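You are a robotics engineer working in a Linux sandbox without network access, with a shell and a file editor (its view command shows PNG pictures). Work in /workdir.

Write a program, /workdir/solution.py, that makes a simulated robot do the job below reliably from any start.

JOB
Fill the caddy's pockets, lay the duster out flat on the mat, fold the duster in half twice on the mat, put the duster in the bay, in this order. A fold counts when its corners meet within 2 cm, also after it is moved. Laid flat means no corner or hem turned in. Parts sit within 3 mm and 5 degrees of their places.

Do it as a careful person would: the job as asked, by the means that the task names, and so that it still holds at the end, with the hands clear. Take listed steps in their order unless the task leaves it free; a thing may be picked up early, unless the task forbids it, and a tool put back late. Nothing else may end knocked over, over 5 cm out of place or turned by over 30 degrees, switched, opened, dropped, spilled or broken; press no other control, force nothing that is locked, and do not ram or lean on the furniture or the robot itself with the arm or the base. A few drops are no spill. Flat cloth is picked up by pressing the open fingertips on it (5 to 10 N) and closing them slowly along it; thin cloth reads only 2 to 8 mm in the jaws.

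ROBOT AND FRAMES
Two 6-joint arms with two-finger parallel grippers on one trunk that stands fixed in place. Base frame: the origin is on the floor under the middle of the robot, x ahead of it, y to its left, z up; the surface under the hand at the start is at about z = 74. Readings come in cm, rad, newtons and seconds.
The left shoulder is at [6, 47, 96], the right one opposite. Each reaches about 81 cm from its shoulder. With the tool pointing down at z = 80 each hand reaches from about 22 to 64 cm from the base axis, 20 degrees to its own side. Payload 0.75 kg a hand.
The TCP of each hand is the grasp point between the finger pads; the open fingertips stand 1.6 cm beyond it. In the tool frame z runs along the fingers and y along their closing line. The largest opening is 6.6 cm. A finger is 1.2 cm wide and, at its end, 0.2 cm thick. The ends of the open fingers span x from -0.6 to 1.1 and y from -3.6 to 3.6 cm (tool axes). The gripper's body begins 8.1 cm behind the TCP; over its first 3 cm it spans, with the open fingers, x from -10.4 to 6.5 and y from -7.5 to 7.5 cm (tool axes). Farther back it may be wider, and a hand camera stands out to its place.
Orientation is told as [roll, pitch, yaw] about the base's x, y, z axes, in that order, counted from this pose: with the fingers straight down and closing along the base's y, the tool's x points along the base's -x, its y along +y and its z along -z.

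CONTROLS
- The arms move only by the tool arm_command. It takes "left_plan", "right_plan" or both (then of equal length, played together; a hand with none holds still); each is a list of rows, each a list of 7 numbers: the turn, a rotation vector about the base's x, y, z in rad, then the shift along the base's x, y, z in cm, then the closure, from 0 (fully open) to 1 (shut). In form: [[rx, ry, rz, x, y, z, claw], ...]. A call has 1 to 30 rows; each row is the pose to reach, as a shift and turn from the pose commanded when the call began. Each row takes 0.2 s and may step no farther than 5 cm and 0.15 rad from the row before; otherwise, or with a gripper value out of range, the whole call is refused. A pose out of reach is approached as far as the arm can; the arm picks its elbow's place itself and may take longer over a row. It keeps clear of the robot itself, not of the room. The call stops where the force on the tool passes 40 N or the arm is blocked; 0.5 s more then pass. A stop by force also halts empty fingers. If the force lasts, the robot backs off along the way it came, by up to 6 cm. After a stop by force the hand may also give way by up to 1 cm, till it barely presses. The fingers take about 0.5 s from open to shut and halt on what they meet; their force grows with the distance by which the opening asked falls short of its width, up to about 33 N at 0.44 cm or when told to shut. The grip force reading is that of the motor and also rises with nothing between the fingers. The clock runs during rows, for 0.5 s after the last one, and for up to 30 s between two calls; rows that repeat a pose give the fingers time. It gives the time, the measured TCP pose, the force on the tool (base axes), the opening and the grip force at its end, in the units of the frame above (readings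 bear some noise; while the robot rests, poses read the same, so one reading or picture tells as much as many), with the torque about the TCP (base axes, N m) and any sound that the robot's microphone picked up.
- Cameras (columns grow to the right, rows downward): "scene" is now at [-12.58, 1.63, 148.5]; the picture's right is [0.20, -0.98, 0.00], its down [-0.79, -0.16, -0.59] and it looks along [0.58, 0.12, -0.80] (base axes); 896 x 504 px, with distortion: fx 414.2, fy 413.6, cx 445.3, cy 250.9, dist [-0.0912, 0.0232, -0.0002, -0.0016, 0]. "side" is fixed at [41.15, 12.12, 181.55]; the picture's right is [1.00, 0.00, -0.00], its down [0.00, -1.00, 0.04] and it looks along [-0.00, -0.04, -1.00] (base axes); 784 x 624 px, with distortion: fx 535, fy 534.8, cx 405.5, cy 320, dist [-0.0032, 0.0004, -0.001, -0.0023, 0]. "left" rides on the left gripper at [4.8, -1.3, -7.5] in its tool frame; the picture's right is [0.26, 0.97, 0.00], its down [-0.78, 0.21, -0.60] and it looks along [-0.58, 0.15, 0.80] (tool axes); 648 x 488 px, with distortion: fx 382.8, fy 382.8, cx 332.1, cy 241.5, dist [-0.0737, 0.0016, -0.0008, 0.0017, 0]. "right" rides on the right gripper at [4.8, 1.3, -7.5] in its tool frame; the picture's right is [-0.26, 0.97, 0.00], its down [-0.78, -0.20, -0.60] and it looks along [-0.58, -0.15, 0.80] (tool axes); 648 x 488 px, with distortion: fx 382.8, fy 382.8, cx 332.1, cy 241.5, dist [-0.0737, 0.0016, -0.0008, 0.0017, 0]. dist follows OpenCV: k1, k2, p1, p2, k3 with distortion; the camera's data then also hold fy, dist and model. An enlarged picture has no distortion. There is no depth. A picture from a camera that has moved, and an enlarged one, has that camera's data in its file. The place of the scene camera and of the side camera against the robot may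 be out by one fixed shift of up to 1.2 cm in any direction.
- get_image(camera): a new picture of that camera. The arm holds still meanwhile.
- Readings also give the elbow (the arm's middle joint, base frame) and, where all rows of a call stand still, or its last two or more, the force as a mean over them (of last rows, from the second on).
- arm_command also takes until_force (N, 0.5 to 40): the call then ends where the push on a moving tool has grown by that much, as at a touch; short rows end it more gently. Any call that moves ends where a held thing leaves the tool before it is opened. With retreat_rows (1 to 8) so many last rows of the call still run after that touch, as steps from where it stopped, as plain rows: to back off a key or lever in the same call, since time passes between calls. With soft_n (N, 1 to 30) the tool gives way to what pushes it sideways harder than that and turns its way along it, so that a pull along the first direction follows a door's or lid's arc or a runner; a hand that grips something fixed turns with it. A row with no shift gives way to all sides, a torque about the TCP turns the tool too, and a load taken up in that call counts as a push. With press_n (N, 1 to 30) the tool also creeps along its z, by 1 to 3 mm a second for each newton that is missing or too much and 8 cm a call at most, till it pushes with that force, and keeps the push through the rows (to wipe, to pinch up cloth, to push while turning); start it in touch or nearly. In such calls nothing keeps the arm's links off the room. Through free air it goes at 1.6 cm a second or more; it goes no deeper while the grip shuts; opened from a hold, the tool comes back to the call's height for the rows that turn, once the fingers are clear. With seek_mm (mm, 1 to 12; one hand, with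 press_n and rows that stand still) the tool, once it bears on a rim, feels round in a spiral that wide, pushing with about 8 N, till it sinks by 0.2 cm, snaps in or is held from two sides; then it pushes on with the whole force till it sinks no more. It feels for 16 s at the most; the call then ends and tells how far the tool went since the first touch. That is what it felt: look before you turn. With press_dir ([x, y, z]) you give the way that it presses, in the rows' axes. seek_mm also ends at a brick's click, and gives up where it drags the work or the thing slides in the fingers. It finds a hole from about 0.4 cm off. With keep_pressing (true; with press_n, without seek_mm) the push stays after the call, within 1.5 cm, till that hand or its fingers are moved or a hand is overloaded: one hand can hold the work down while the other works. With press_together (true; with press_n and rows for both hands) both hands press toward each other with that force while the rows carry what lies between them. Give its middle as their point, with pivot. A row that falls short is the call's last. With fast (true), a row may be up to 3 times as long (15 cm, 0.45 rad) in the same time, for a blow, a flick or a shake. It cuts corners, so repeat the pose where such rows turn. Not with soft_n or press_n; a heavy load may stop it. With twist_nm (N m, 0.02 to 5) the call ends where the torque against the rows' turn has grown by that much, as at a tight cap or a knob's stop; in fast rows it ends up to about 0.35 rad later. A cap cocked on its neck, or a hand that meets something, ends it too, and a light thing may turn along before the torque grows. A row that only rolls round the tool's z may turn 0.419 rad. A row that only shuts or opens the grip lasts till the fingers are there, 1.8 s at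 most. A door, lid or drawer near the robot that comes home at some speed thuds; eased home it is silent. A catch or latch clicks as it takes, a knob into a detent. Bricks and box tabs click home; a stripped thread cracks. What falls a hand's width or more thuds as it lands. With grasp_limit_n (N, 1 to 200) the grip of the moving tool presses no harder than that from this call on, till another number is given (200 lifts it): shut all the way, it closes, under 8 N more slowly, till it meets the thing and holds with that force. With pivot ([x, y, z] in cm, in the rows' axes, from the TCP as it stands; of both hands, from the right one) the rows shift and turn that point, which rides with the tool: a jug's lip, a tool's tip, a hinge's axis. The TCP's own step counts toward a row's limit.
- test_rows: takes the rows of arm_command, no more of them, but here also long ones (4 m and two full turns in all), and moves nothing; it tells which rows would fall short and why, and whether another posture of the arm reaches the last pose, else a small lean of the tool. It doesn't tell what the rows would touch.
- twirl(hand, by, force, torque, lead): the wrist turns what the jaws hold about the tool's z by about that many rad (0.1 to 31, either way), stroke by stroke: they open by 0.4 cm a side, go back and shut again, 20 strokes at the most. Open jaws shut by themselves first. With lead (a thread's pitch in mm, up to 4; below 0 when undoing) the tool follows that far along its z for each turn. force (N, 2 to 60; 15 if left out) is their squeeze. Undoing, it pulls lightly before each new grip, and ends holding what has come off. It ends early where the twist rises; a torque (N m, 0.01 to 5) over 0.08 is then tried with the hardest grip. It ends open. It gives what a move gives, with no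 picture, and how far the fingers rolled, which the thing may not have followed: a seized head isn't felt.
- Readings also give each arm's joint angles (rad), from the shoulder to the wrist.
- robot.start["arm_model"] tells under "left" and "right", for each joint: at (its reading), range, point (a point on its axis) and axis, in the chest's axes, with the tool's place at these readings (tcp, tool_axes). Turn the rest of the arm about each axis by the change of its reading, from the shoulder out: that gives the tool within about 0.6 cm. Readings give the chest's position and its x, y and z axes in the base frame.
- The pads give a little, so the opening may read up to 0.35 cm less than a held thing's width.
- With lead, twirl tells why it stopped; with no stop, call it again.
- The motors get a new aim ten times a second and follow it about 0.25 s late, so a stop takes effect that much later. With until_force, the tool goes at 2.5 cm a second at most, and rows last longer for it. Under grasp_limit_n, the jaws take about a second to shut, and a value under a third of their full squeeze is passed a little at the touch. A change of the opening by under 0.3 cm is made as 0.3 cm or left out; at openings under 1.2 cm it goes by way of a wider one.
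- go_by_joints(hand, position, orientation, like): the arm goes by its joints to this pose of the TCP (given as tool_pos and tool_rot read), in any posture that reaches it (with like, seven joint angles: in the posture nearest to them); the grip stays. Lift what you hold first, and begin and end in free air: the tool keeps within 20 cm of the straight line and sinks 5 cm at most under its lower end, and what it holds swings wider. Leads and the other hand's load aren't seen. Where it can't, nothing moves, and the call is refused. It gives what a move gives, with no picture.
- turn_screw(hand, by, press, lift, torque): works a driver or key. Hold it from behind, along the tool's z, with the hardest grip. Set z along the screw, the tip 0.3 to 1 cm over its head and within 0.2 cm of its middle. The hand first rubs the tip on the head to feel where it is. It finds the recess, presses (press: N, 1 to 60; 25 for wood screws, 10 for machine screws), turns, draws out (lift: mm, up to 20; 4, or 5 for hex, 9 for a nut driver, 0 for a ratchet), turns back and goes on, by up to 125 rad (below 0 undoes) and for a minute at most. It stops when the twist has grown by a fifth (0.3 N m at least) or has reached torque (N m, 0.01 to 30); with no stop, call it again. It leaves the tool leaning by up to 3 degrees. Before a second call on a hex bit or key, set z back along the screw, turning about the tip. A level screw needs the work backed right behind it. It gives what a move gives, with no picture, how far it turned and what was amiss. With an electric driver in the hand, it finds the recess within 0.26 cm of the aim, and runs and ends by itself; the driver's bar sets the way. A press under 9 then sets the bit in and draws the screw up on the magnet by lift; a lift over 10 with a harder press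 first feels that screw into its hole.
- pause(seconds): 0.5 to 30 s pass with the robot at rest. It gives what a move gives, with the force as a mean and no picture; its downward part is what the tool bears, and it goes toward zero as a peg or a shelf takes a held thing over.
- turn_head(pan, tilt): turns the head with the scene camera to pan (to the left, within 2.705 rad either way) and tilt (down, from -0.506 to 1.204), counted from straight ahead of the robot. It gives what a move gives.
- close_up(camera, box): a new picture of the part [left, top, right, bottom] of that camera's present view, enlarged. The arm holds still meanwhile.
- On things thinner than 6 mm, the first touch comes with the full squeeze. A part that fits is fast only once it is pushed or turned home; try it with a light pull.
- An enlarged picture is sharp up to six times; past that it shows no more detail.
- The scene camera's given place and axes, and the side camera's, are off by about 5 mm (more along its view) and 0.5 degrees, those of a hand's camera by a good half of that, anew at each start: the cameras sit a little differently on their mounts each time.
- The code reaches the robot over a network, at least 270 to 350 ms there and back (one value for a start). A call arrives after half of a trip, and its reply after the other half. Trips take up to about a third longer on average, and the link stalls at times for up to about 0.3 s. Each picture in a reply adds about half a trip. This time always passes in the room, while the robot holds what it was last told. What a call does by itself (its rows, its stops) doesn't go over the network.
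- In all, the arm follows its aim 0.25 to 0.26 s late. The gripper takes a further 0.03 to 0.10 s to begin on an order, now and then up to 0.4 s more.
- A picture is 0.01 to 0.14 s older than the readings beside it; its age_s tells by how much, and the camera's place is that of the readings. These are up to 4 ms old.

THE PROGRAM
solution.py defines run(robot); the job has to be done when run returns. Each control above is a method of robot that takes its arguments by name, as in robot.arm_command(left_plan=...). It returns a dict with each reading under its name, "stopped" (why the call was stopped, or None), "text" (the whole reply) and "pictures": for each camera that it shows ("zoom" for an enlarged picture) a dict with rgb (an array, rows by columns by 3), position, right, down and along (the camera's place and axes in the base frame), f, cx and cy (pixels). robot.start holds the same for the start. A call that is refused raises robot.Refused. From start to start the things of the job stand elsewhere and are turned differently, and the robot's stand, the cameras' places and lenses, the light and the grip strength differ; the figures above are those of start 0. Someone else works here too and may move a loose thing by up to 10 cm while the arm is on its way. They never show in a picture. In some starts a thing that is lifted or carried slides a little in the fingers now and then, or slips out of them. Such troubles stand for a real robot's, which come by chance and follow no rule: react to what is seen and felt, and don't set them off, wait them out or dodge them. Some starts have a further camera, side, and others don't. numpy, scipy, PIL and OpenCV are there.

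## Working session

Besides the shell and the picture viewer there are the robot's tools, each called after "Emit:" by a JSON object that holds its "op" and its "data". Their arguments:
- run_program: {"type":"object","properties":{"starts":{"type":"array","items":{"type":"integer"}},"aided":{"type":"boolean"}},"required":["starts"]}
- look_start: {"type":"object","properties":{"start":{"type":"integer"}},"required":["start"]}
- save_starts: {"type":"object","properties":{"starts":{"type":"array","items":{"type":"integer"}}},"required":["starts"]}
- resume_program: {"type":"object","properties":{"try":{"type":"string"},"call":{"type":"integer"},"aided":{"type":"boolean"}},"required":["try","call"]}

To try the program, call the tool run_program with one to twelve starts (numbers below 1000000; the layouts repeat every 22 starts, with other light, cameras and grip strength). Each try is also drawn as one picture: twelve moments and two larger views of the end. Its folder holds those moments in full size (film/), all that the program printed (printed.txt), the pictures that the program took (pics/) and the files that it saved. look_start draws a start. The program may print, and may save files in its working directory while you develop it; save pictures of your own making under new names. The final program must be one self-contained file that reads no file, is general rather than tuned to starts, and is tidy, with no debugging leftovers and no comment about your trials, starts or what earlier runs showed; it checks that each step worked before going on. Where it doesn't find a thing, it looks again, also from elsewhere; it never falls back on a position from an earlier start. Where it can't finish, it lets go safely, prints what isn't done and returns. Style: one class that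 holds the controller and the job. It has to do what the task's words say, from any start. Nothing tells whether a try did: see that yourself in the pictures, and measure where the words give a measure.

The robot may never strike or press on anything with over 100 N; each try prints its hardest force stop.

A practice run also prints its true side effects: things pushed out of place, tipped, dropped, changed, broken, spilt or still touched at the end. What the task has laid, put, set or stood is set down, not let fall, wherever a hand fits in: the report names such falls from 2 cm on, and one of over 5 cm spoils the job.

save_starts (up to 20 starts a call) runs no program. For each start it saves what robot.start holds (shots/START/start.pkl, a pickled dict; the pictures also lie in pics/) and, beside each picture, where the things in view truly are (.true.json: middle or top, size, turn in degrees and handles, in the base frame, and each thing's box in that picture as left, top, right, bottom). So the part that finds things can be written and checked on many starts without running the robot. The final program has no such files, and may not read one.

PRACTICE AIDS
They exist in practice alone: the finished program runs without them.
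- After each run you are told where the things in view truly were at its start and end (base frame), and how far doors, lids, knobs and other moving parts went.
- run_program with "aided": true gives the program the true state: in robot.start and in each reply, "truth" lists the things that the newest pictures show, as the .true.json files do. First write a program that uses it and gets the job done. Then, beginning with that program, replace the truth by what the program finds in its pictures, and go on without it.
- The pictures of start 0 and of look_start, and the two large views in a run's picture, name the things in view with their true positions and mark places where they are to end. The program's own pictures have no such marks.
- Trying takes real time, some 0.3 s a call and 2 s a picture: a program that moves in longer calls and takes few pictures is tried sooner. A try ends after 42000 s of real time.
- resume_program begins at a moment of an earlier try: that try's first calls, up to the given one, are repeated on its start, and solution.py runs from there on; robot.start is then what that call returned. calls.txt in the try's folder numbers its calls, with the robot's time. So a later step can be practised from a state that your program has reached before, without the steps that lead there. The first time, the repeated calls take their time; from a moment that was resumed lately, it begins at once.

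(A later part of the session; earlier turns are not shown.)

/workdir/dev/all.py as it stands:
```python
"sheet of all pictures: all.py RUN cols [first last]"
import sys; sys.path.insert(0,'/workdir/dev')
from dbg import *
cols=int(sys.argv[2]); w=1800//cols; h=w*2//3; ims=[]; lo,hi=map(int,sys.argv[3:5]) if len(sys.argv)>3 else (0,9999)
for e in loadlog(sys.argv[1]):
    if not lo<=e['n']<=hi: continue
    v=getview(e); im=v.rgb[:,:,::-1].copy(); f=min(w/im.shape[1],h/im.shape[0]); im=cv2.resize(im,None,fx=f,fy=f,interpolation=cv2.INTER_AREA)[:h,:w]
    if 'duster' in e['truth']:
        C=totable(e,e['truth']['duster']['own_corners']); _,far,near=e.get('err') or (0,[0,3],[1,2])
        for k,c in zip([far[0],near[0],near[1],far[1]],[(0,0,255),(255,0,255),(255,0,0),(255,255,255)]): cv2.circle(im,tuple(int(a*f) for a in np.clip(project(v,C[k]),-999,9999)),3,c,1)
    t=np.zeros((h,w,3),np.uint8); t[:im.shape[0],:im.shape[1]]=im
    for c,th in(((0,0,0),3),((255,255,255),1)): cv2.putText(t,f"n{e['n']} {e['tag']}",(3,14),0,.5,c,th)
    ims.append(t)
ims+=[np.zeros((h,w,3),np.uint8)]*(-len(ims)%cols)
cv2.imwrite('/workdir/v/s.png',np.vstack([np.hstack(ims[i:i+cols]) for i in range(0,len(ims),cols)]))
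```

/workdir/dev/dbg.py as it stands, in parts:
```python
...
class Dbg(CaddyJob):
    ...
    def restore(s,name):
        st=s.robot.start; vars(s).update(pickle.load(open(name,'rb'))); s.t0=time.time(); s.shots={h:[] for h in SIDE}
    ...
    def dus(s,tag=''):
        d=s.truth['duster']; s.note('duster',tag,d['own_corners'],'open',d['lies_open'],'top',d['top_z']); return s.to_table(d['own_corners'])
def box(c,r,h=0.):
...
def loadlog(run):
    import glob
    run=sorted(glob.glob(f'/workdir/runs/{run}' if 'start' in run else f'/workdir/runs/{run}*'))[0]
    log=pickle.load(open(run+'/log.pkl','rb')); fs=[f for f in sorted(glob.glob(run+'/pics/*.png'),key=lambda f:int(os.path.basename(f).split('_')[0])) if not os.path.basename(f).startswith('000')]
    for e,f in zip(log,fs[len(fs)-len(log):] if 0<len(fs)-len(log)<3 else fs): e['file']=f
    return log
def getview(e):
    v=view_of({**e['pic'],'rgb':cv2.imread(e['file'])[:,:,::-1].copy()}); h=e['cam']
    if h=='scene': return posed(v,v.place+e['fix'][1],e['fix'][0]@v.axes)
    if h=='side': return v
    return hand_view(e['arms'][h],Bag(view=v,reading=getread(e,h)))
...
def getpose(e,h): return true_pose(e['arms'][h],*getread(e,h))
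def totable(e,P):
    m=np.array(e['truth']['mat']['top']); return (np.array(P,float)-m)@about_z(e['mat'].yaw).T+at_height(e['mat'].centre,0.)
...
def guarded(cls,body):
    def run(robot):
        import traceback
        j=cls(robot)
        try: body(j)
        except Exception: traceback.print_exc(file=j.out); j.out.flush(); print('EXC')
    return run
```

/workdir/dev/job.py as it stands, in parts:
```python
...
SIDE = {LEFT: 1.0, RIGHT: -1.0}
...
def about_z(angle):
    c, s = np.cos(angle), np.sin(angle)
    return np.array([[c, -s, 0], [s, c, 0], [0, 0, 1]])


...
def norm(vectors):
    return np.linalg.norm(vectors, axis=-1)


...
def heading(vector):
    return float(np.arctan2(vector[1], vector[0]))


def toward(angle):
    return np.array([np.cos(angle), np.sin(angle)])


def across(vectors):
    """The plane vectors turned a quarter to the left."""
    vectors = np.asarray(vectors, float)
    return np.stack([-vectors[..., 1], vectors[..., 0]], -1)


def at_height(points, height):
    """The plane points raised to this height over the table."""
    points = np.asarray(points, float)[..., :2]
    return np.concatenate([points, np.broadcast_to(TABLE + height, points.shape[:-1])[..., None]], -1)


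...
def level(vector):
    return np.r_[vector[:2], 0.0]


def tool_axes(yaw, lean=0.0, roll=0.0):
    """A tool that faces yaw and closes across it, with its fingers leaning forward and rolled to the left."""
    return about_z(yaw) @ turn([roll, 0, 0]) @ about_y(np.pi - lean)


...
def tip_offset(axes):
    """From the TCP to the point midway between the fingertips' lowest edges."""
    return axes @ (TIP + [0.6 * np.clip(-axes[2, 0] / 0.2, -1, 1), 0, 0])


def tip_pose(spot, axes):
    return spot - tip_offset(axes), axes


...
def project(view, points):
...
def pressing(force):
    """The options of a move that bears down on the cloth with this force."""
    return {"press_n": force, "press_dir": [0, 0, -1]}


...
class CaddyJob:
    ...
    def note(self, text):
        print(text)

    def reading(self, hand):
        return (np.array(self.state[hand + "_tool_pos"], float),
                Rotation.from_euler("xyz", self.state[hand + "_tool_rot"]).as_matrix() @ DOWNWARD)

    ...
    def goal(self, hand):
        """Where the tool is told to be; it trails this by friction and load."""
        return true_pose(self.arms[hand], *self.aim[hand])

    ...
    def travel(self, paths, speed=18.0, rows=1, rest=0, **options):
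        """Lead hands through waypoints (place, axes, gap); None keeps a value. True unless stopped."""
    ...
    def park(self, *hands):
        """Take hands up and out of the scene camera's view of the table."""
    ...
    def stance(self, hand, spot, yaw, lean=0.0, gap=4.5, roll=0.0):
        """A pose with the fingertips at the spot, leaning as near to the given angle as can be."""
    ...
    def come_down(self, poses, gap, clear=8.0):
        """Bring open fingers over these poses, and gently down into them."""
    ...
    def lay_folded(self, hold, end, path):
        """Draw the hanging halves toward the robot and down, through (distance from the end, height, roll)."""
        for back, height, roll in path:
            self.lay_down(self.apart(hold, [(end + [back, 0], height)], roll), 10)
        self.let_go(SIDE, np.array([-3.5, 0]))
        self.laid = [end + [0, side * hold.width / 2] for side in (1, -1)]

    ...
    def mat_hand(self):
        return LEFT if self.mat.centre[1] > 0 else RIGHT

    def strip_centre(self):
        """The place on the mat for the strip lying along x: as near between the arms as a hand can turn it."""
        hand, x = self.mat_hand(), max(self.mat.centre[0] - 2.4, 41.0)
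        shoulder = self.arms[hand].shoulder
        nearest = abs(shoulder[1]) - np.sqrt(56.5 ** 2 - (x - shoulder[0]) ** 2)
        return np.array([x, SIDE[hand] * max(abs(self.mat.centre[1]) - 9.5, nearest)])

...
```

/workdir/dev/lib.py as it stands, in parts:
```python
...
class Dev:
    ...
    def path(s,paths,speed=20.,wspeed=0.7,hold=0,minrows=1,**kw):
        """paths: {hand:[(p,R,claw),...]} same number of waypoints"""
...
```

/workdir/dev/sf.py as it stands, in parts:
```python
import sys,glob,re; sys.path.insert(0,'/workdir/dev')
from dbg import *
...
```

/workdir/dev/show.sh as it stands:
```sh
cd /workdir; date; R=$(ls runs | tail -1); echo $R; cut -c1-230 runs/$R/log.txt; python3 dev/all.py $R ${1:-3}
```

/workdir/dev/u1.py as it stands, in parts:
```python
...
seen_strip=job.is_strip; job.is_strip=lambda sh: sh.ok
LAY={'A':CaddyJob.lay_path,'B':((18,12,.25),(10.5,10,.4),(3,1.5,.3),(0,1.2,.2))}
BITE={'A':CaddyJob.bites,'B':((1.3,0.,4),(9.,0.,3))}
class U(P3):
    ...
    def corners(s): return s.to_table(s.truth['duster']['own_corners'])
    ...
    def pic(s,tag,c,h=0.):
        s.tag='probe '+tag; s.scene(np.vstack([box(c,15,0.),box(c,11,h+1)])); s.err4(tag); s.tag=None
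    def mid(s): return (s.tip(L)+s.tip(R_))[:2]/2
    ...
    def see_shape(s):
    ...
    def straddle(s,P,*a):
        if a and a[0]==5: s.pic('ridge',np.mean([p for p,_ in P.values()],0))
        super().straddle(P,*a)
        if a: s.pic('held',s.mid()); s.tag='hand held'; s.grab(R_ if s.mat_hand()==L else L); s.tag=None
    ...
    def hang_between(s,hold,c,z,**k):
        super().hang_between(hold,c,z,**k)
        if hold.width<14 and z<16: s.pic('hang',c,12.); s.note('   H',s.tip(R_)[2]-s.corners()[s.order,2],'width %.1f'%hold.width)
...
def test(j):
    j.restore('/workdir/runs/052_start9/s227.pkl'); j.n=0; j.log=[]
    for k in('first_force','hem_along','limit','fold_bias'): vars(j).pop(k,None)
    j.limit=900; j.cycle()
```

```bash
cd /workdir; sed -n '/def soft/,$p' dev/cl2.py | cut -c1-240 | head -75; cat dev/r8.py dev/r9.py | cut -c1-240; grep -E "ERR|up |spans" runs/076_start9/log.txt | cut -d']' -f2- | cut -c1-150
```

```text
def soft(j,spots,gap=5.5,force=5,step=.45,least=0.,z=.3,roll=0.,slide=(0,0)):
    T={h:j.tp(h,xy,z,yaw,least) if not roll else j.hp(h,xy,z,yaw,0.,roll*across(toward(yaw))) for h,(xy,yaw) in spots.items()}; slide=np.r_[slide,0]
    j.travel({h:[(np.r_[j.goal(h)[0][:2],max(j.goal(h)[0][2],p[2]+7)],None),(p+6*UP,R,gap),(p+1.5*UP,R)] for h,(p,R) in T.items()},rest=1)
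    j.touch(T,-.6); j.touch(T,0.)
    for h in T: j.note('  down',h[0],'err',j.pose(h)[0]-T[h][0],np.degrees(T[h][1].T@turn_of(j.pose(h)[1]@T[h][1].T)),'F',j.state[h+'_wrist_force'])
    gs=list(np.arange(gap-step,1.6,-step))+[1.3]
    j.travel({h:[(None,None,gap)]*4+[(j.goal(h)[0]+slide*(gap-g)/gap,None,g) for g in gs]+[(j.goal(h)[0]+slide,None,.55),(None,None,0.)] for h in T},press_n=force,press_dir=[0,0,-1])
    j.show('  soft',*T); j.note('  tips',*[j.tip(h) for h in T]); return j.state['text']
def firm(j,*hs):
    g0={h:j.goal(h)[0] for h in hs}
    j.travel({h:[(g0[h]+2.2*UP,None)] for h in hs},speed=8,rest=1); j.show('  lift',*hs)
    for k in range(3):
        W=[h for h in hs if j.state[h+'_grasp_force']<12]
        if not W: break
        j.travel({h:[(g0[h]+.7*UP,None),(None,None),(None,None,1.3),(None,None,0.),(j.goal(h)[0],None)] for h in W},rest=1); j.show('  again',*W)
def level(j,pts):
    "go and make up for the sag"
    T={h:j.hp(h,*p) for h,p in pts.items()}
    j.travel({h:[t] for h,t in T.items()},speed=14,rest=2)
    return {h:T[h][0][2]-j.pose(h)[0][2] for h in T}
def lay_pass(j,w,xf,cy,H=24.2):
    j.go({h:[(j.tip(h),10,YY[h],.3),([xf-8,cy+SIDE[h]*w/2],H+4,YY[h],.3)] for h in SIDE})
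    dz=level(j,{h:([xf+3.5,cy+SIDE[h]*w/2],H+3.,YY[h],.3) for h in SIDE}); j.show('up',L,R_); j.note('dz',dz)
    j.go({h:[([xf+x,cy+SIDE[h]*w/2],z+dz[h],YY[h],.3) for x,z in((-1,H-.5),(-H+1.5,3.),(-H-.5,1.))] for h in SIDE})
    j.unnip((L,R_),press=.3,out={h:np.array([-2.6,0,0]) for h in SIDE}); j.away(L,R_)
def fold1(j,C,cy,xe):
    cen=C.mean(0)[:2]; Cl=C[np.argsort(-C[:,1])]
    ml,mr=Cl[:2,:2].mean(0),Cl[2:,:2].mean(0); e=unit(ml-mr); a=heading(e)
    soft(j,{L:(ml-2.2*e,wrap(a+np.pi)),R_:(mr+2.2*e,a)},gap=4.5,force=4,step=.7,least=.3); firm(j,L,R_); w=norm(ml-mr)-4.4+.8; cx=(ml+mr)[0]/2
    j.go({h:[([cx+x,cy+SIDE[h]*w/2],z,YY[h],.3) for x,z in ((0,5),(0,11))] for h in SIDE},speed=10)
    dz=level(j,{h:([xe+16,cy+SIDE[h]*w/2],15.5,YY[h],.3) for h in SIDE}); j.look('tent')
    j.go({h:[([xe+x,cy+SIDE[h]*w/2],z+dz[h],YY[h],.3) for x,z in((12,12),(2,3),(0,1))] for h in SIDE},speed=10)
    j.travel({h:[(j.goal(h)[0],None,2.),(j.goal(h)[0]+[-3,0,.5],None,3.),(j.goal(h)[0]+[-4,0,7.],None,3.)] for h in SIDE},speed=8)
    j.away(L,R_)
def scoop(j,h,edge,inward,gap=4.5,outside=.8,roll=.07,press=.5,pics=False):
    yaw=j.face(h,edge,heading(across(inward))); xy=edge+(gap/2-outside)*inward; slide=np.r_[inward*gap/2,0]
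    p,R=j.hp(h,xy,.25,yaw,0.,roll*inward)
    j.travel({h:[(np.r_[j.goal(h)[0][:2],max(j.goal(h)[0][2],p[2]+6)],None),(p+6*UP,R,gap),(p+1.5*UP,R)]},rest=1)
    j.touch({h:(p,R)},-.6); j.touch({h:(p,R)},press); F=j.state[h+'_wrist_force'][2]; g0=j.goal(h)[0]; t0=j.tip(h)
    if pics: j.glance(h)
    gs=list(np.arange(gap-.75,1.7,-.75))+[1.4]; rows=[(g0+slide*(gap-g)/gap,None,g) for g in gs]+[(g0+slide,None,.55),(None,None,0.)]
    if pics: j.travel({h:rows[:2]}); j.glance(h); rows=rows[2:]
    j.travel({h:rows}); j.note(f'  scoop F {F} z {t0[2]-74:.2f} at',t0[:2],'moved',(j.tip(h)-t0)[:2],'o',j.opening(h)); firm(j,h)
    if pics: j.glance(h)
    return yaw
def feather(j,h,xy,yaw,gap=6.,step=.4,over=.04,relax=.3):
    p,R=j.tp(h,xy,.15,yaw); T={h:(p,R)}
    j.travel({h:[(np.r_[j.goal(h)[0][:2],max(j.goal(h)[0][2],p[2]+7)],None),(p+6*UP,R,gap),(p+1.5*UP,R)]},rest=1)
    j.touch(T,-.7); j.touch(T,.5); zc=j.tip(h)[2]; F=j.state[h+'_wrist_force'][2]; log=[]
    for k in range(12):
        j.shift(h,relax*UP,speed=3); log.append((round(j.tip(h)[2]-zc,2),j.state[h+'_wrist_force'][2]))
        if j.tip(h)[2]>zc+.3: break
    for k in range(14):
        j.shift(h,-.15*UP,speed=3); log.append((round(j.tip(h)[2]-zc,2),j.state[h+'_wrist_force'][2]))
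        if j.tip(h)[2]<zc+over: break
    j.note('  feather zc %.2f F'%(zc-74),F,' '.join('%.2f/%.1f'%l for l in log))
    j.travel({h:[(None,None,g) for g in list(np.arange(gap-step,1.6,-step))+[1.3,.55,0.]]}); j.show('  shut',h)
def mfold2(j,h,c,e,a,H=15.5):
    j.go({h:[(c+y*e,z,a) for y,z in ((0,5),(0,11))]},speed=10); dz=level(j,{h:(c+3*e,H,a)})[h]; j.look('tent2'); j.show('up',h)
    j.go({h:[(c+y*e,z+dz,a) for y,z in((-1,12),(-10,3.5),(-12,1.2))]},speed=10); e3=np.r_[e,0]
    j.travel({h:[(j.goal(h)[0],None,2.5),(j.goal(h)[0]-3*e3+.5*UP,None,3.5),(j.goal(h)[0]-4*e3+7*UP,None)]},speed=8)
    j.away(h); C=j.look('fold2'); j.save(); return C
def straddle(j,h,xy,yaw,gap,z,clear=3.5):
    p,R=j.tp(h,xy,z,yaw); T={h:(p,R)}
    j.travel({h:[(None,None,gap),(j.goal(h)[0]+(74+clear-j.tip(h)[2])*UP,None),(p+(clear-z)*UP,R),(p+1.2*UP,R)]},speed=8,rest=1)
    j.touch(T,-.5); j.touch(T,0); j.note('  straddle',j.tip(h),j.state[h+'_wrist_force'])
    j.travel({h:[(None,None,g) for g in list(np.arange(gap-.6,1.6,-.6))+[1.3,.55,0.]]}); j.show('  shut',h)
from r7 import *
class R8(R7):
    def arch1(s,sh,mover,wide=5.8,narrow=2.4,bias=0.):
        v=across(toward(sh.yaw)); c=sh.corners.mean(0)+bias*v
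        P={h:s.stance(h,at_height(c+SIDE[h]*wide*v,.4),sh.yaw,gap=0.,roll=-.68*SIDE[h]) for h in SIDE}
        s.come_down(P,0.,5.); t0={h:s.tip(h)[:2] for h in SIDE}
        s.travel({h:[(),(),(),(s.goal(h)[0]-level(SIDE[h]*(h==mover)*(2*(wide-narrow)+.4)*v),)] for h in SIDE},speed=4,rest=2,press_n=3,press_dir=[0,0,-1])
        m=(s.tip(L)+s.tip(R_))[:2]/2; s.pic('arch',m); s.note('  tips',[s.tip(h)[:2]-t0[h] for h in SIDE],m)
        for h in SIDE: s.aim[h]=s.reading(h)
        s.travel({h:[(s.goal(h)[0]+2*UP+level(SIDE[h]*1.5*v),),(s.goal(h)[0]+9*UP+level(SIDE[h]*9*v),)] for h in SIDE},speed=12)
        s.pic('arch free',m); C=s.corners(); s.note('  ends mid off',(C.mean(0)[:2]-m)@v); return m
    def pair(s,hold,c,z,yaw,rho=0.):
        P={}
        for h in SIDE:
            near=h==hold.near
            for r in sorted(np.arange(-.5,.7,.04),key=abs):
                P[h]=tip_pose(at_height(c+(-1 if near else 1)*hold.width/2*toward(yaw),z),about_y(-rho-r)@tool_axes(yaw,.74*near))
                if reaches(s.arms[h],*P[h]): break
            else: s.note('BAD',h,c,z,rho)
            if abs(r)>.03: s.note('  rolled',h,c,z,'%.2f'%r)
        return P
    def go2(s,hold,pts,speed=10,rest=0):
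        for x,z,rho in pts:
            P=s.pair(hold,np.array([x,hold.y]),z,hold.yaw,rho); s.travel({h:[(p+(s.goal(h)[0]-s.pose(h)[0])*UP,a)] for h,(p,a) in P.items()},speed=speed,rest=rest)
    def fold_arch(s,sh,mover,near,tips=1.3,**k):
        m=s.arch1(sh,mover,**k); hold=Bag(near=near,width=10.,yaw=-SIDE[near]*np.pi/2,y=-4.*SIDE[near])
        P=s.pair(hold,m,tips,sh.yaw); s.travel({h:[(p+[0,10*SIDE[h],9],a,6.5)] for h,(p,a) in P.items()}); s.come_down(P,6.5,8.); s.pic('astride',m)
        s.gather({h:0. for h in SIDE}); s.take_up(SIDE); s.pic('held',m); hold.width=norm((s.tip(L)-s.tip(R_))[:2])+.5
        top=np.array([52.,hold.y]); W=[s.pair(hold,m,8.,sh.yaw)]+[s.pair(hold,m+p*p*(top-m),14.,sh.yaw+p*(hold.yaw-sh.yaw),.2*p) for p in np.linspace(0,1,5)]
        s.travel({h:[w[h] for w in W] for h in SIDE},speed=10,rest=4)
        s.tag='probe hang'; s.scene(box(top,14,10.)); s.err4('hang'); H=s.tip(R_)[2]-s.corners()[:,2].mean(); s.note('   H %.1f'%H)
        s.go2(hold,[(51,H-.3,.25),(43.5,H-2.5,.3),(37,1.5,.2),(34,1.2,.12)]); s.pic('down',[40,hold.y])
        s.let_go(SIDE,np.array([-4.,0])); sh=s.see_shape(); s.err4('free'); return sh
def main(j):
    sh=j.fold_arch(strip_state(j),R_,L)
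    if j.spread_of()<3.5: j.stow2(sh)
from r8 import *
class R9(R8):
    line=R4.line
    def bite(s,h,spot,line,narrow,force=3,tag='bite'):
        pose=s.stance(h,at_height(spot,.4),line-np.pi*(h==L),gap=WIDE_GAP)
        s.come_down({h:pose},WIDE_GAP,5.)
        s.travel({h:[(None,None,g) for g in [WIDE_GAP]*4+list(np.linspace(WIDE_GAP,narrow,8)[1:])]},rest=1,press_n=force,press_dir=[0,0,-1])
        s.pic(tag+' held',spot); s.aim[h]=s.reading(h)
        s.travel({h:[(pose[0]+.8*UP,),(pose[0]+1.5*UP,None,narrow+2),(pose[0]+7*UP,)]},speed=9)
    def astride(s,P,gap=5.):
        s.come_down(P,gap,6.); s.pic('astride',np.mean([p for p,_ in P.values()],0)[:2]); s.hpic(L,'astride'); s.gather({h:0. for h in P}); s.take_up(P)
def main(j):
    sh=j.turn_to(strip_state(j),np.pi/2+.05,np.array([41.,-3.]))
    ends={L:sh.corners[:2].mean(0),R_:sh.corners[2:].mean(0)}; line=heading(ends[L]-ends[R_]); u=toward(line); c=sh.corners.mean(0)
    j.bite(R_,ends[R_]+1.3*u,line,1.3,4,'seed'); j.bite(R_,ends[R_]+8.5*u,line,2.2,3,'mid'); j.park(R_); j.pic('ridge',c)
    j.astride({h:(p+.35*UP,a) for h,(p,a) in {R_:j.facing(R_,ends[R_]+2.2*u,line),L:j.facing(L,ends[L]-2.4*u,line)}.items()}); j.pic('held',c)
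    hold=Bag(width=j.hand_span()+.8)
    H=j.up(hold,54.); j.go(hold,[(53,H-.5,.2),(45,H-2.5,.3),(37.5,1.5,.2),(34,1.2,.12)]); j.pic('down',[40,-2])
    j.let_go(SIDE,np.array([-3.5,0])); sh=j.see_shape(); j.err4('free')
    if j.spread_of()<3.5: j.stow2(sh)
 ERR arch max 22.7 top 4.0 | inL [-0.8 -0.3 -0.1] | inR [ -0.98 -22.7   -0.1 ] | outR [ -0.68 -22.5    0.1 ] | spans [22.51 22.4 ]
 ERR arch free max 23.6 top 4.0 | inL [-0.7 -0.3 -0.1] | inR [ -0.78 -23.6   -0.1 ] | outR [ -0.58 -23.4    0.  ] | spans [23.41 23.3 ]
 ERR astride max 23.6 top 4.0 | inL [-0.7 -0.3 -0.1] | inR [ -0.78 -23.6   -0.1 ] | outR [ -0.58 -23.4    0.  ] | spans [23.41 23.3 ]
   up l [33.18  0.42 76.59] o=0.42 g=32.1 r [42.84 -0.75 76.92] o=0.46 g=31.3
 ERR held max 21.2 top 5.3 | inL [-0.5  0.3  0. ] | inR [ -1.67 -20.69   0.  ] | outR [ -1.87 -20.89   0.1 ] | spans [20.98 21.03]
 ERR hang max 7.3 top 16.1 | inL [ 0.49 -2.6  -0.4 ] | inR [ 1.98 -4.61 -4.  ] | outR [ 2.18 -5.81 -3.8 ] | spans [7.27 4.38]
 ERR down max 5.0 top 16.0 | inL [-0.51 -2.   -0.4 ] | inR [ 0.59 -2.8  -3.8 ] | outR [ 0.49 -3.2  -3.8 ] | spans [4.99 3.66]
 ERR free max 10.8 top 7.9 | inL [ 1.98 -4.61  0.4 ] | inR [ 3.87 -8.61  0.  ] | outR [  3.56 -10.21   0.  ] | spans [10.82  4.45]
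```

```bash
cd /workdir; cat > dev/sel.py <<'E'
"sheet of chosen pictures: sel.py cols RUN:regex[:lo:hi] ..."
import sys,re; sys.path.insert(0,'/workdir/dev')
from dbg import *
cols=int(sys.argv[1]); w=1800//cols; h=w*2//3; ims=[]
for a in sys.argv[2:]:
  run,pat,*r=a.split(':'); lo,hi=map(int,r) if r else (0,9999)
  for e in loadlog(run):
    if not(lo<=e['n']<=hi and re.search(pat,str(e['tag']))): continue
    v=getview(e); im=v.rgb[:,:,::-1].copy(); f=min(w/im.shape[1],h/im.shape[0]); im=cv2.resize(im,None,fx=f,fy=f,interpolation=cv2.INTER_AREA)[:h,:w]
    if 'duster' in e['truth']:
        C=totable(e,e['truth']['duster']['own_corners']); _,far,near=e.get('err') or (0,[0,3],[1,2])
        for k,c in zip([far[0],near[0],near[1],far[1]],[(0,0,255),(255,0,255),(255,0,0),(255,255,255)]): cv2.circle(im,tuple(int(a*f) for a in np.clip(project(v,C[k]),-999,9999)),3,c,1)
    t=np.zeros((h,w,3),np.uint8); t[:im.shape[0],:im.shape[1]]=im
    for c,th in(((0,0,0),3),((255,255,255),1)): cv2.putText(t,f"{run[-7:].replace('start','')} n{e['n']} {e['tag']}",(3,14),0,.5,c,th)
    ims.append(t)
ims+=[np.zeros((h,w,3),np.uint8)]*(-len(ims)%cols)
cv2.imwrite('/workdir/v/s.png',np.vstack([np.hstack(ims[i:i+cols]) for i in range(0,len(ims),cols)]))
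E
python3 dev/sel.py 5 080_start0:.:543:592 080_start14:.:458:503
```

```text
(no output)
```

View /workdir/v/s.png

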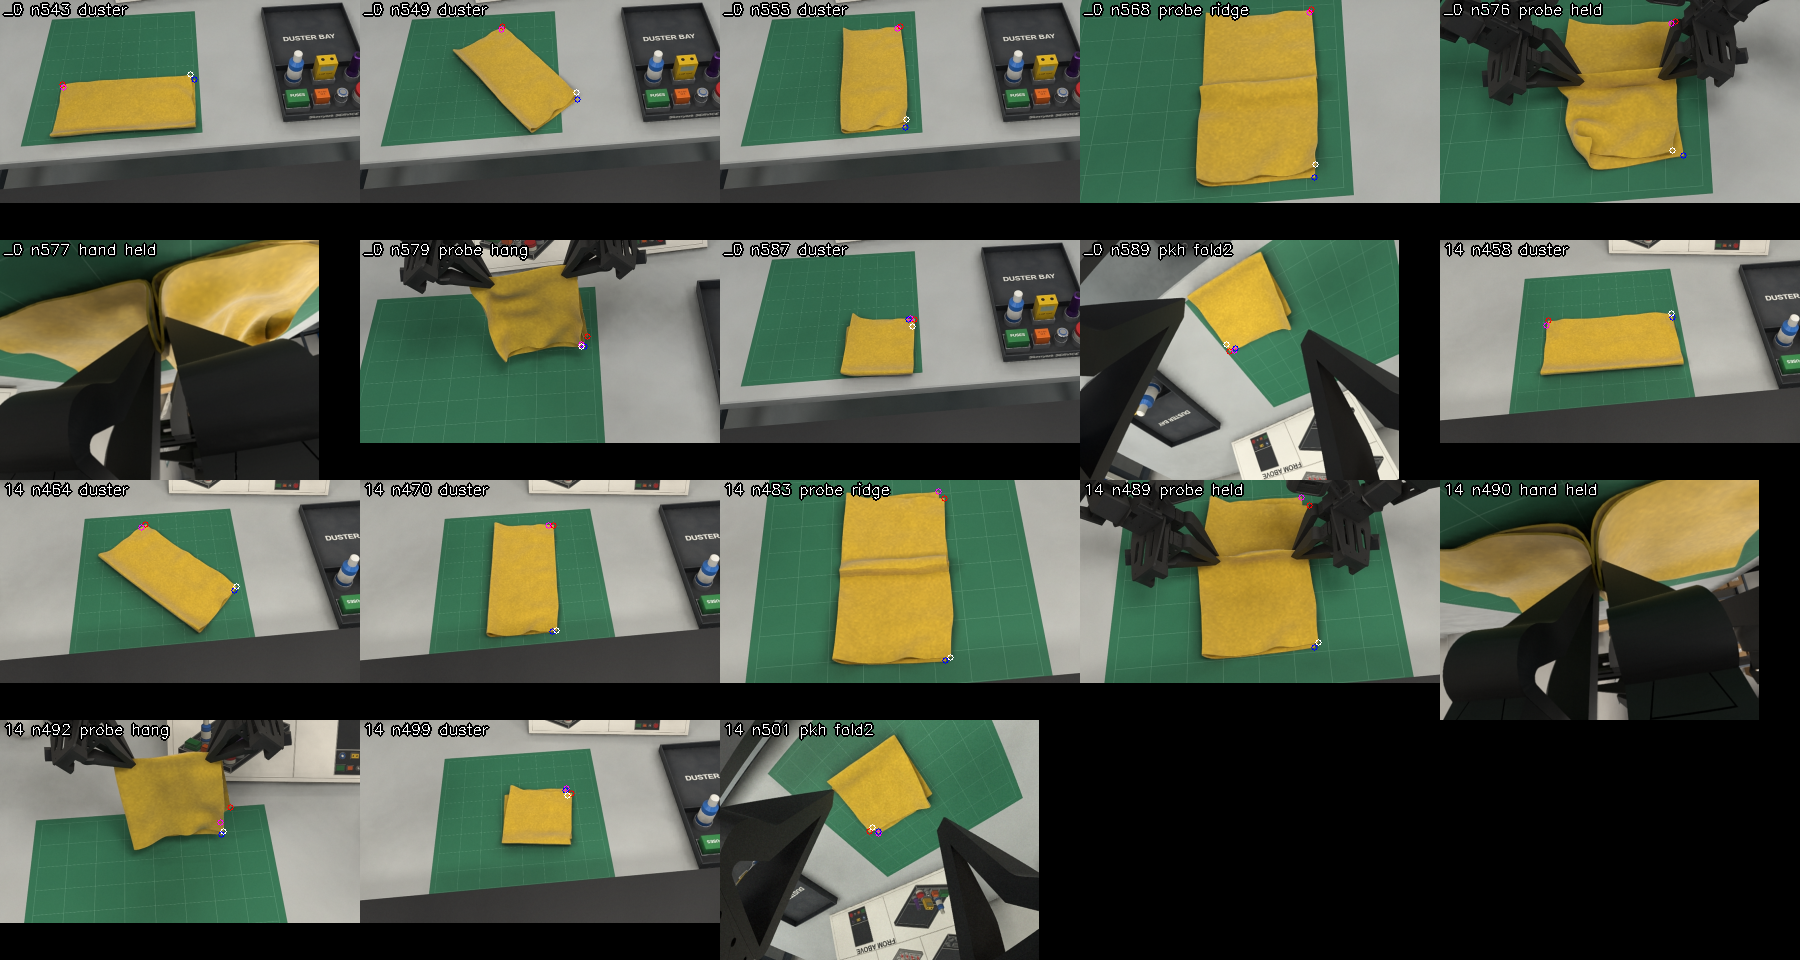

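```bash
cd /workdir; grep -vE "LOOK|saved" runs/076_start9/log.txt | cut -d']' -f2- | cut -c1-170 | head -24; python3 - <<'E'
import sys; sys.path.insert(0,'/workdir/dev')
from dbg import *
for r in ('068_start9','076_start9'):
  for e in loadlog(r)[:7]:
    C=totable(e,e['truth']['duster']['own_corners']); T=[getpose(e,h) for h in SIDE]; T=[p+tip_offset(a) for p,a in T]
    print(e['tag'],C[:,1],C[:,2]-74,T)
E
python3 dev/sel.py 5 068_start9:. 076_start9:.
```

```text
   at l e=[-0.01 -0.01 -0.07] lean=-1 F=2.7 r e=[0.14 0.08 0.04] lean=-1 F=1.8
 ERR arch max 22.7 top 4.0 | inL [-0.8 -0.3 -0.1] | inR [ -0.98 -22.7   -0.1 ] | outR [ -0.68 -22.5    0.1 ] | spans [22.51 22.4 ]
   tips [array([ 0.19, -0.28]), array([0.83, 7.02])] [37.83  0.  ]
 ERR arch free max 23.6 top 4.0 | inL [-0.7 -0.3 -0.1] | inR [ -0.78 -23.6   -0.1 ] | outR [ -0.58 -23.4    0.  ] | spans [23.41 23.3 ]
   ends mid off 0.006438140723642539
   rolled right [37.83  0.  ] 1.3 0.06
   at l e=[ 0.13 -0.18  0.19] lean=44 F=2.4 r e=[-0.02 -0.16 -0.19] lean=3 F=0.2
 ERR astride max 23.6 top 4.0 | inL [-0.7 -0.3 -0.1] | inR [ -0.78 -23.6   -0.1 ] | outR [ -0.58 -23.4    0.  ] | spans [23.41 23.3 ]
   up l [33.18  0.42 76.59] o=0.42 g=32.1 r [42.84 -0.75 76.92] o=0.46 g=31.3
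 ERR held max 21.2 top 5.3 | inL [-0.5  0.3  0. ] | inR [ -1.67 -20.69   0.  ] | outR [ -1.87 -20.89   0.1 ] | spans [20.98 21.03]
   rolled right [37.83  0.  ] 8.0 0.14
   rolled right [37.83  0.  ] 14.0 0.22
   rolled left [41.37 -1.  ] 14.0 0.06
 ERR hang max 7.3 top 16.1 | inL [ 0.49 -2.6  -0.4 ] | inR [ 1.98 -4.61 -4.  ] | outR [ 2.18 -5.81 -3.8 ] | spans [7.27 4.38]
    H 11.2
 ERR down max 5.0 top 16.0 | inL [-0.51 -2.   -0.4 ] | inR [ 0.59 -2.8  -3.8 ] | outR [ 0.49 -3.2  -3.8 ] | spans [4.99 3.66]
    STOPPED stopped in row 3 (left hand): the arm was blocked (arm near the other arm); the commanded pose is now the measured one
 ERR free max 10.8 top 7.9 | inL [ 1.98 -4.61  0.4 ] | inR [ 3.87 -8.61  0.  ] | outR [  3.56 -10.21   0.  ] | spans [10.82  4.45]
duster [ 10.58 -18.52 -18.32  10.88] [0.1 0.1 0.2 0.2] [array([ 29.29,  53.01, 101.67]), array([ 29.19, -53.1 , 100.91])]
probe arch [  6.98 -15.02 -14.82   7.38] [0.1 0.1 0.3 0.2] [array([37.58,  0.17, 74.25]), array([37.59, -6.76, 74.05])]
probe arch free [  7.38 -15.12 -14.92   7.78] [0.1 0.1 0.2 0.2] [array([37.44,  7.9 , 82.03]), array([ 37.13, -14.35,  82.15])]
probe open [  8.38 -15.32 -15.12   8.68] [0.1 0.1 0.2 0.2] [array([32.16, -3.15, 75.15]), array([42.38, -3.71, 75.01])]
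probe held [  8.28 -13.51 -13.41   8.48] [0.1 0.1 0.2 0.2] [array([32.26, -3.01, 76.58]), array([41.86, -4.21, 75.78])]
probe hang [5.98 5.08 5.08 7.78] [2.  5.3 6.  2.5] [array([32.19,  5.06, 88.24]), array([41.92,  5.24, 89.28])]
probe down [ 1.39 -5.21 -6.81  1.99] [0.1 0.1 0.1 0.2] [array([ 32.22, -11.92,  75.63]), array([ 42.  , -11.04,  75.47])]
duster [ 10.58 -18.52 -18.32  10.88] [0.1 0.1 0.2 0.2] [array([ 29.29,  53.01, 101.67]), array([ 29.19, -53.1 , 100.91])]
probe arch [ 10.58 -11.82 -11.62  10.88] [0.1 0.1 0.3 0.2] [array([37.73,  2.1 , 74.25]), array([37.92, -2.1 , 74.03])]
probe arch free [ 11.18 -12.12 -11.92  11.48] [0.1 0.1 0.2 0.2] [array([38.23, 11.13, 82.15]), array([ 37.31, -10.62,  82.08])]
probe astride [ 11.18 -12.12 -11.92  11.48] [0.1 0.1 0.2 0.2] [array([32.97,  0.07, 75.5 ]), array([42.8 , -0.43, 75.11])]
probe held [  7.38 -13.62 -13.82   7.07] [0.1 0.1 0.2 0.1] [array([33.18,  0.42, 76.59]), array([42.84, -0.75, 76.92])]
probe hang [ 0.18 -1.83 -3.03  2.78] [3.8 0.2 0.4 4.2] [array([32.93,  0.7 , 86.24]), array([42.33,  0.22, 87.4 ])]
probe down [-1.93 -2.73 -3.13  0.07] [3.5 0.1 0.1 3.9] [array([35.32,  0.66, 87.18]), array([44.4 , -1.66, 87.29])]
```

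View /workdir/v/s.png

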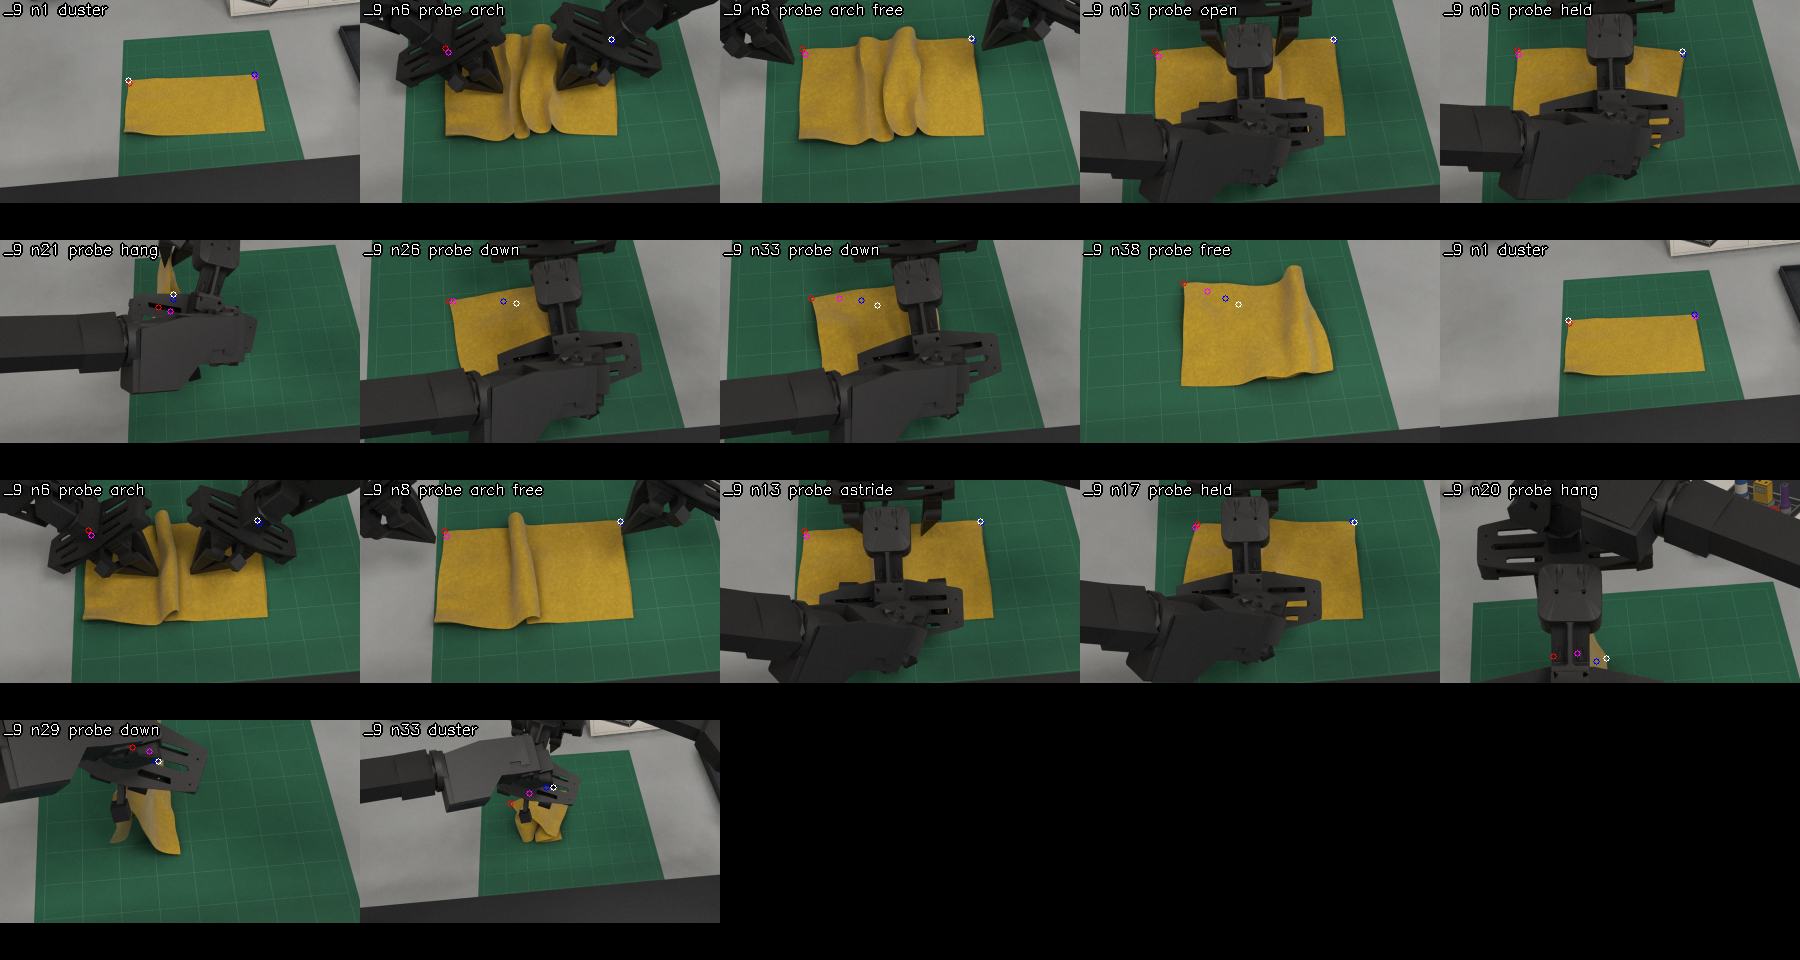

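```bash
cd /workdir; grep -hE "swivel|LOOK" runs/080_start13/log.txt | sed -n 6,12p | cut -c1-150; ls runs/080_start13/s2*.pkl; cat > dev/v1.py <<'E'
from u1 import *
class V(U):
    def spans(s,tag,c=None):
        C=s.corners()[s.order]; c=C.mean(0)[:2] if c is None else c
        s.pic(tag,c); s.note('   spans outer %.1f inner %.1f'%(norm(C[0]-C[3]),norm(C[1]-C[2])))
    def arch(s,sh,wide=5.4,narrow=3.1,force=3):
        v=across(toward(sh.yaw)); c=sh.corners.mean(0)
        P={h:s.stance(h,at_height(c+SIDE[h]*wide*v,.4),sh.yaw,gap=0.,roll=-.62*SIDE[h]) for h in SIDE}
        s.come_down(P,0.,5.); t0={h:s.tip(h)[:2] for h in SIDE}
        s.travel({h:[(),(),(),(s.goal(h)[0]-level(SIDE[h]*(wide-narrow+.4)*v),)] for h in SIDE},speed=3,rest=2,**pressing(force))
        s.note('  tips',[t0[h]-c for h in SIDE],[s.tip(h)[:2]-c for h in SIDE]); m=(s.tip(L)+s.tip(R_))[:2]/2
        for h in SIDE: s.aim[h]=s.reading(h)
        s.travel({h:[(s.goal(h)[0]+2*UP+level(SIDE[h]*1.0*v),),(s.goal(h)[0]+9*UP+level(SIDE[h]*9*v),)] for h in SIDE},speed=12)
        s.spans('arch',m); return m
    def turn_astride(s,m,yaw,end,angle,gap=WIDE_GAP):
        h=s.mat_hand(); back=-1.5*toward(yaw)
        s.come_down({h:tip_pose(at_height(m+back,.4),tool_axes(yaw))},gap,6.)
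        place,axes=s.goal(h)
        path=[(place+level(p*(end-m)+about_z(p*angle)[:2,:2]@back-back),about_z(p*angle)@axes) for p in np.linspace(0,1,7)[1:]]
        s.travel({h:[(),(),(),*path]},speed=5,rest=1,**pressing(3))
        s.note('  end tip',s.tip(h)); s.aim[h]=s.reading(h); s.park(h)
    def take_ridge(s,sh,z=1.4,gap=5.5):
        ends={L:sh.corners[:2].mean(0),R_:sh.corners[2:].mean(0)}; line=heading(ends[L]-ends[R_]); near=s.mat_hand()
        yaws={h:line-np.pi*(h==L) for h in SIDE}
        s.straddle({h:tip_pose(at_height(ends[h]+(1.9 if h==near else 2.4)*toward(yaws[h]),z),tool_axes(yaws[h],.75)) for h in SIDE},gap,6.)
        s.spans('held',s.mid())
    def lay2(s,H=None,path=((19,-.3,.2),(11,-2.4,.3),(3.5,1.5,.16),(0,1.2,.08))):
        hold,end=Bag(facing=True),np.array([34.,np.clip(0,s.mat.centre[1]-8.5,s.mat.centre[1]+8.5)])
        s.hang_between(hold,end+[20,0],15.5,speed=10,rest=3); H=H or s.tip(R_)[2]-s.corners()[:,2].mean()
        s.lay_folded(hold,end,[(b,z+H*(z<0),r) for b,z,r in path]); s.pending='free'; return s.see_shape()
def state(j,run,n):
    j.restore(f'/workdir/runs/{run}/s{n}.pkl'); j.n=0; j.log=[]; j.pending=None
    for k in('first_force','hem_along','limit','fold_bias','lay_path','bites'): vars(j).pop(k,None)
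    return j.see_shape()
def main(j):
    sh=state(j,'080_start13',214); m=j.arch(sh); j.park(*SIDE)
    j.turn_astride(m,sh.yaw,j.strip_centre(),1.08*(-SIDE[j.mat_hand()]*np.pi/2-sh.yaw)); j.spans('turned',j.strip_centre())
    sh=j.see_shape(); j.take_ridge(sh); j.lay2()
E
cat > solution.py <<'E'
import sys; sys.path.insert(0,'/workdir/dev')
from v1 import *
run=guarded(V,main)
E
python3 -c "import solution"; sed -n 210,218p runs/080_start13/calls.txt
```

```text
[201|p42|t408|r1561] LOOK 1.00 at [-1.68  2.72] [29.01 29.92 29.31 29.13] 4 [0.54 0.38 0.62 0.31] 0.52 0.04 true 0.99 top 1.1 [28.4, 29.5, 28.9, 28.9,
[214|p43|t445|r1722] LOOK 0.49 at [-4.1   1.81] [14.01 29.85 14.11 30.13] 0 [0.59 0.23 0.15 0.79] 0.64 0.03 true 0.49 top 1.9 [29.0, 1.3, 29.6, 0.2, 2
[214|p43|t445|r1722] swivel [39.91 -9.57] [41.61 -3.14] 1.0
[220|p44|t461|r1762] LOOK 0.50 at [-1.84  7.85] [29.07 14.59 30.   14.36] -38 [0.47 0.39 0.78 0.27] 1.24 0.06 true 0.52 top 1.8 [28.1, 1.2, 28.7, 0.2,
[220|p44|t461|r1762] swivel [42.17 -3.53] [41.61 -3.14] 0.7348230094859197
[226|p45|t476|r1801] LOOK 0.51 at [-1.93  8.13] [29.7  14.92 29.58 14.75] -4 [0.57 0.44 0.62 0.11] 1.44 0.03 true 0.51 top 1.9 [28.8, 1.3, 29.4, 0.2, 
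[256|p50|t558|r2088] LOOK 0.27 at [-4.11  9.49] [15.75 15.1  14.37 15.58] 8 [1.62 0.7  0.1  0.47] 1.93 0.07 true 0.28 top 3.9 [1.0, 2.5, 0.5, 3.0, 3.1
runs/080_start13/s20.pkl
runs/080_start13/s201.pkl
runs/080_start13/s214.pkl
runs/080_start13/s220.pkl
runs/080_start13/s226.pkl
runs/080_start13/s256.pkl
runs/080_start13/s260.pkl
runs/080_start13/s280.pkl
210 436.7 s arm_command
211 437.9 s arm_command
212 440.8 s arm_command
213 445.3 s arm_command
214 445.6 s close_up
215 450.1 s arm_command
216 451.6 s arm_command
217 452.8 s arm_command
218 456.0 s arm_command
```

Emit:
{"op": "resume_program", "data": {"try": "080_start13", "call": 214, "aided": true}}

```text
start 13: the program ran to its end; ended at 522 s after 33 calls; force stops 0; side effects: none; picture: runs/081_start13/film.png
truly, at the start (base frame, cm): lens cleaner bottle middle [37.5, -38.2, 78.8], turned -21.0 degrees; pocket line tester middle [43.2, -41.3, 77.4], turned -94.0 degrees; pocket torch middle [62.9, -43.1, 77.8], turned -32.0 degrees; fuse case middle [31.1, -31.7, 75.8], turned 34.0 degrees; spare lock relay middle [45.8, -33.5, 75.9], turned 110.0 degrees; spare push switch middle [60.8, -34.4, 75.8], turned -40.0 degrees; small screw pot middle [27.8, -39.3, 76.0], turned -7.0 degrees; duster middle [50.4, 15.9, 75.9], its own corners [[53.9, 23.5, 74.1], [53.9, 15.9, 74.1], [42.9, 4.3, 74.1], [55.6, 15.5, 74.6]], 24% lying open; mat top [44.6, -11.0, 74.0], turned -90.0 degrees; bay top [50.6, -57.5, 74.4], turned -90.0 degrees; service caddy middle [43.8, -57.5, 75.2], turned -90.0 degrees
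truly, at the end (base frame, cm): lens cleaner bottle middle [37.6, -50.8, 79.2], turned -21.0 degrees; pocket line tester middle [37.6, -57.6, 77.8], turned -90.0 degrees; pocket torch middle [37.6, -64.4, 78.2], turned -137.0 degrees; fuse case middle [31.0, -50.1, 76.2], turned -91.0 degrees; spare lock relay middle [31.0, -55.4, 76.3], turned 90.0 degrees; spare push switch middle [30.9, -59.9, 76.2], turned 50.0 degrees; small screw pot middle [30.9, -64.9, 76.4], turned -82.0 degrees; duster middle [41.0, -0.1, 75.2], its own corners [[42.9, 7.8, 74.1], [40.0, 10.4, 74.2], [47.8, 8.2, 74.1], [45.1, 6.0, 74.1]], 29% lying open; mat top [44.6, -11.0, 74.0], turned -90.0 degrees; bay top [50.6, -57.5, 74.4], turned -90.0 degrees; service caddy middle [43.8, -57.5, 75.2], turned -90.0 degrees
```

```bash
cd /workdir; sh dev/show.sh 4 | grep -v "^$" | cut -d']' -f2- | cut -c1-170
```

```text
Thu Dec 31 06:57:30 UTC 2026
081_start13
 LOOK 0.49 at [-4.1   1.82] [14.01 29.85 14.1  30.13] 0 [0.56 0.24 0.13 0.78] 0.63 0.03 true 0.49 top 1.9 [29.0, 1.3, 29.6, 0.2, 29.7, 28.9]
   at l e=[-0.01 -0.07  0.06] lean=-1 F=2.5 r e=[0.06 0.09 0.23] lean=-1 F=1.7
   tips [array([-0.04,  5.33]), array([ 0.08, -5.31])] [array([0.72, 2.73]), array([ 0.39, -2.76])]
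 ERR arch max 25.5 top 2.4 [-0.1 -0. ] [ -0.83 -25.51] [  0.27 -24.8 ]
    spans outer 24.8 inner 25.5
   at r e=[-0.09 -0.05  0.03] lean=0 F=0.5
   end tip [42.3  -5.32 74.06]
 ERR turned max 18.7 top 3.7 [ 0.  -0.1] [17.84 -5.58] [17.03 -4.49]
    spans outer 17.6 inner 18.7
 LOOK 0.43 at [-1.75  7.61] [25.4  17.69 25.1  13.82] -5 [0.13 4.98 3.38 1.23] 3.11 0.28 true 0.44 top 3.7 [17.6, 1.4, 18.7, 0.2, 18.7, 17.6]
   at l e=[ 0.23 -0.27  0.34] lean=43 F=1.8 r e=[0.07 0.04 0.05] lean=43 F=2.4
   up l [42.37  2.02 76.71] o=0.26 g=28.3 r [42.24 -9.67 76.89] o=0.0 g=21.7
 ERR held max 19.5 top 4.9 [ 0.1 -0.2] [18.64 -5.77] [15.52 -3.6 ]
 ERR held max 19.5 top 5.0 [ 0.1 -0.2] [18.64 -5.77] [15.52 -3.6 ]
    spans outer 15.9 inner 19.4
 ERR hang max 6.9 top 18.0 [ 2.51 -2.18] [ 5.81 -2.16] [ 4.8  -0.47]
    H [ 9.52  9.82 12.52  6.72] width 12.5
 LOOK 0.28 at [-2.86 11.55] [15.06 16.37 17.25 15.78] 30 [3.57 1.86 1.12 1.13] 2.96 0.09 true 0.29 top 3.4 [3.9, 8.1, 3.5, 2.8, 4.9, 6.7]
 ERR free max 8.1 top 3.4 [ 2.21 -1.79] [4.9  0.43] [-2.92  2.58]
```

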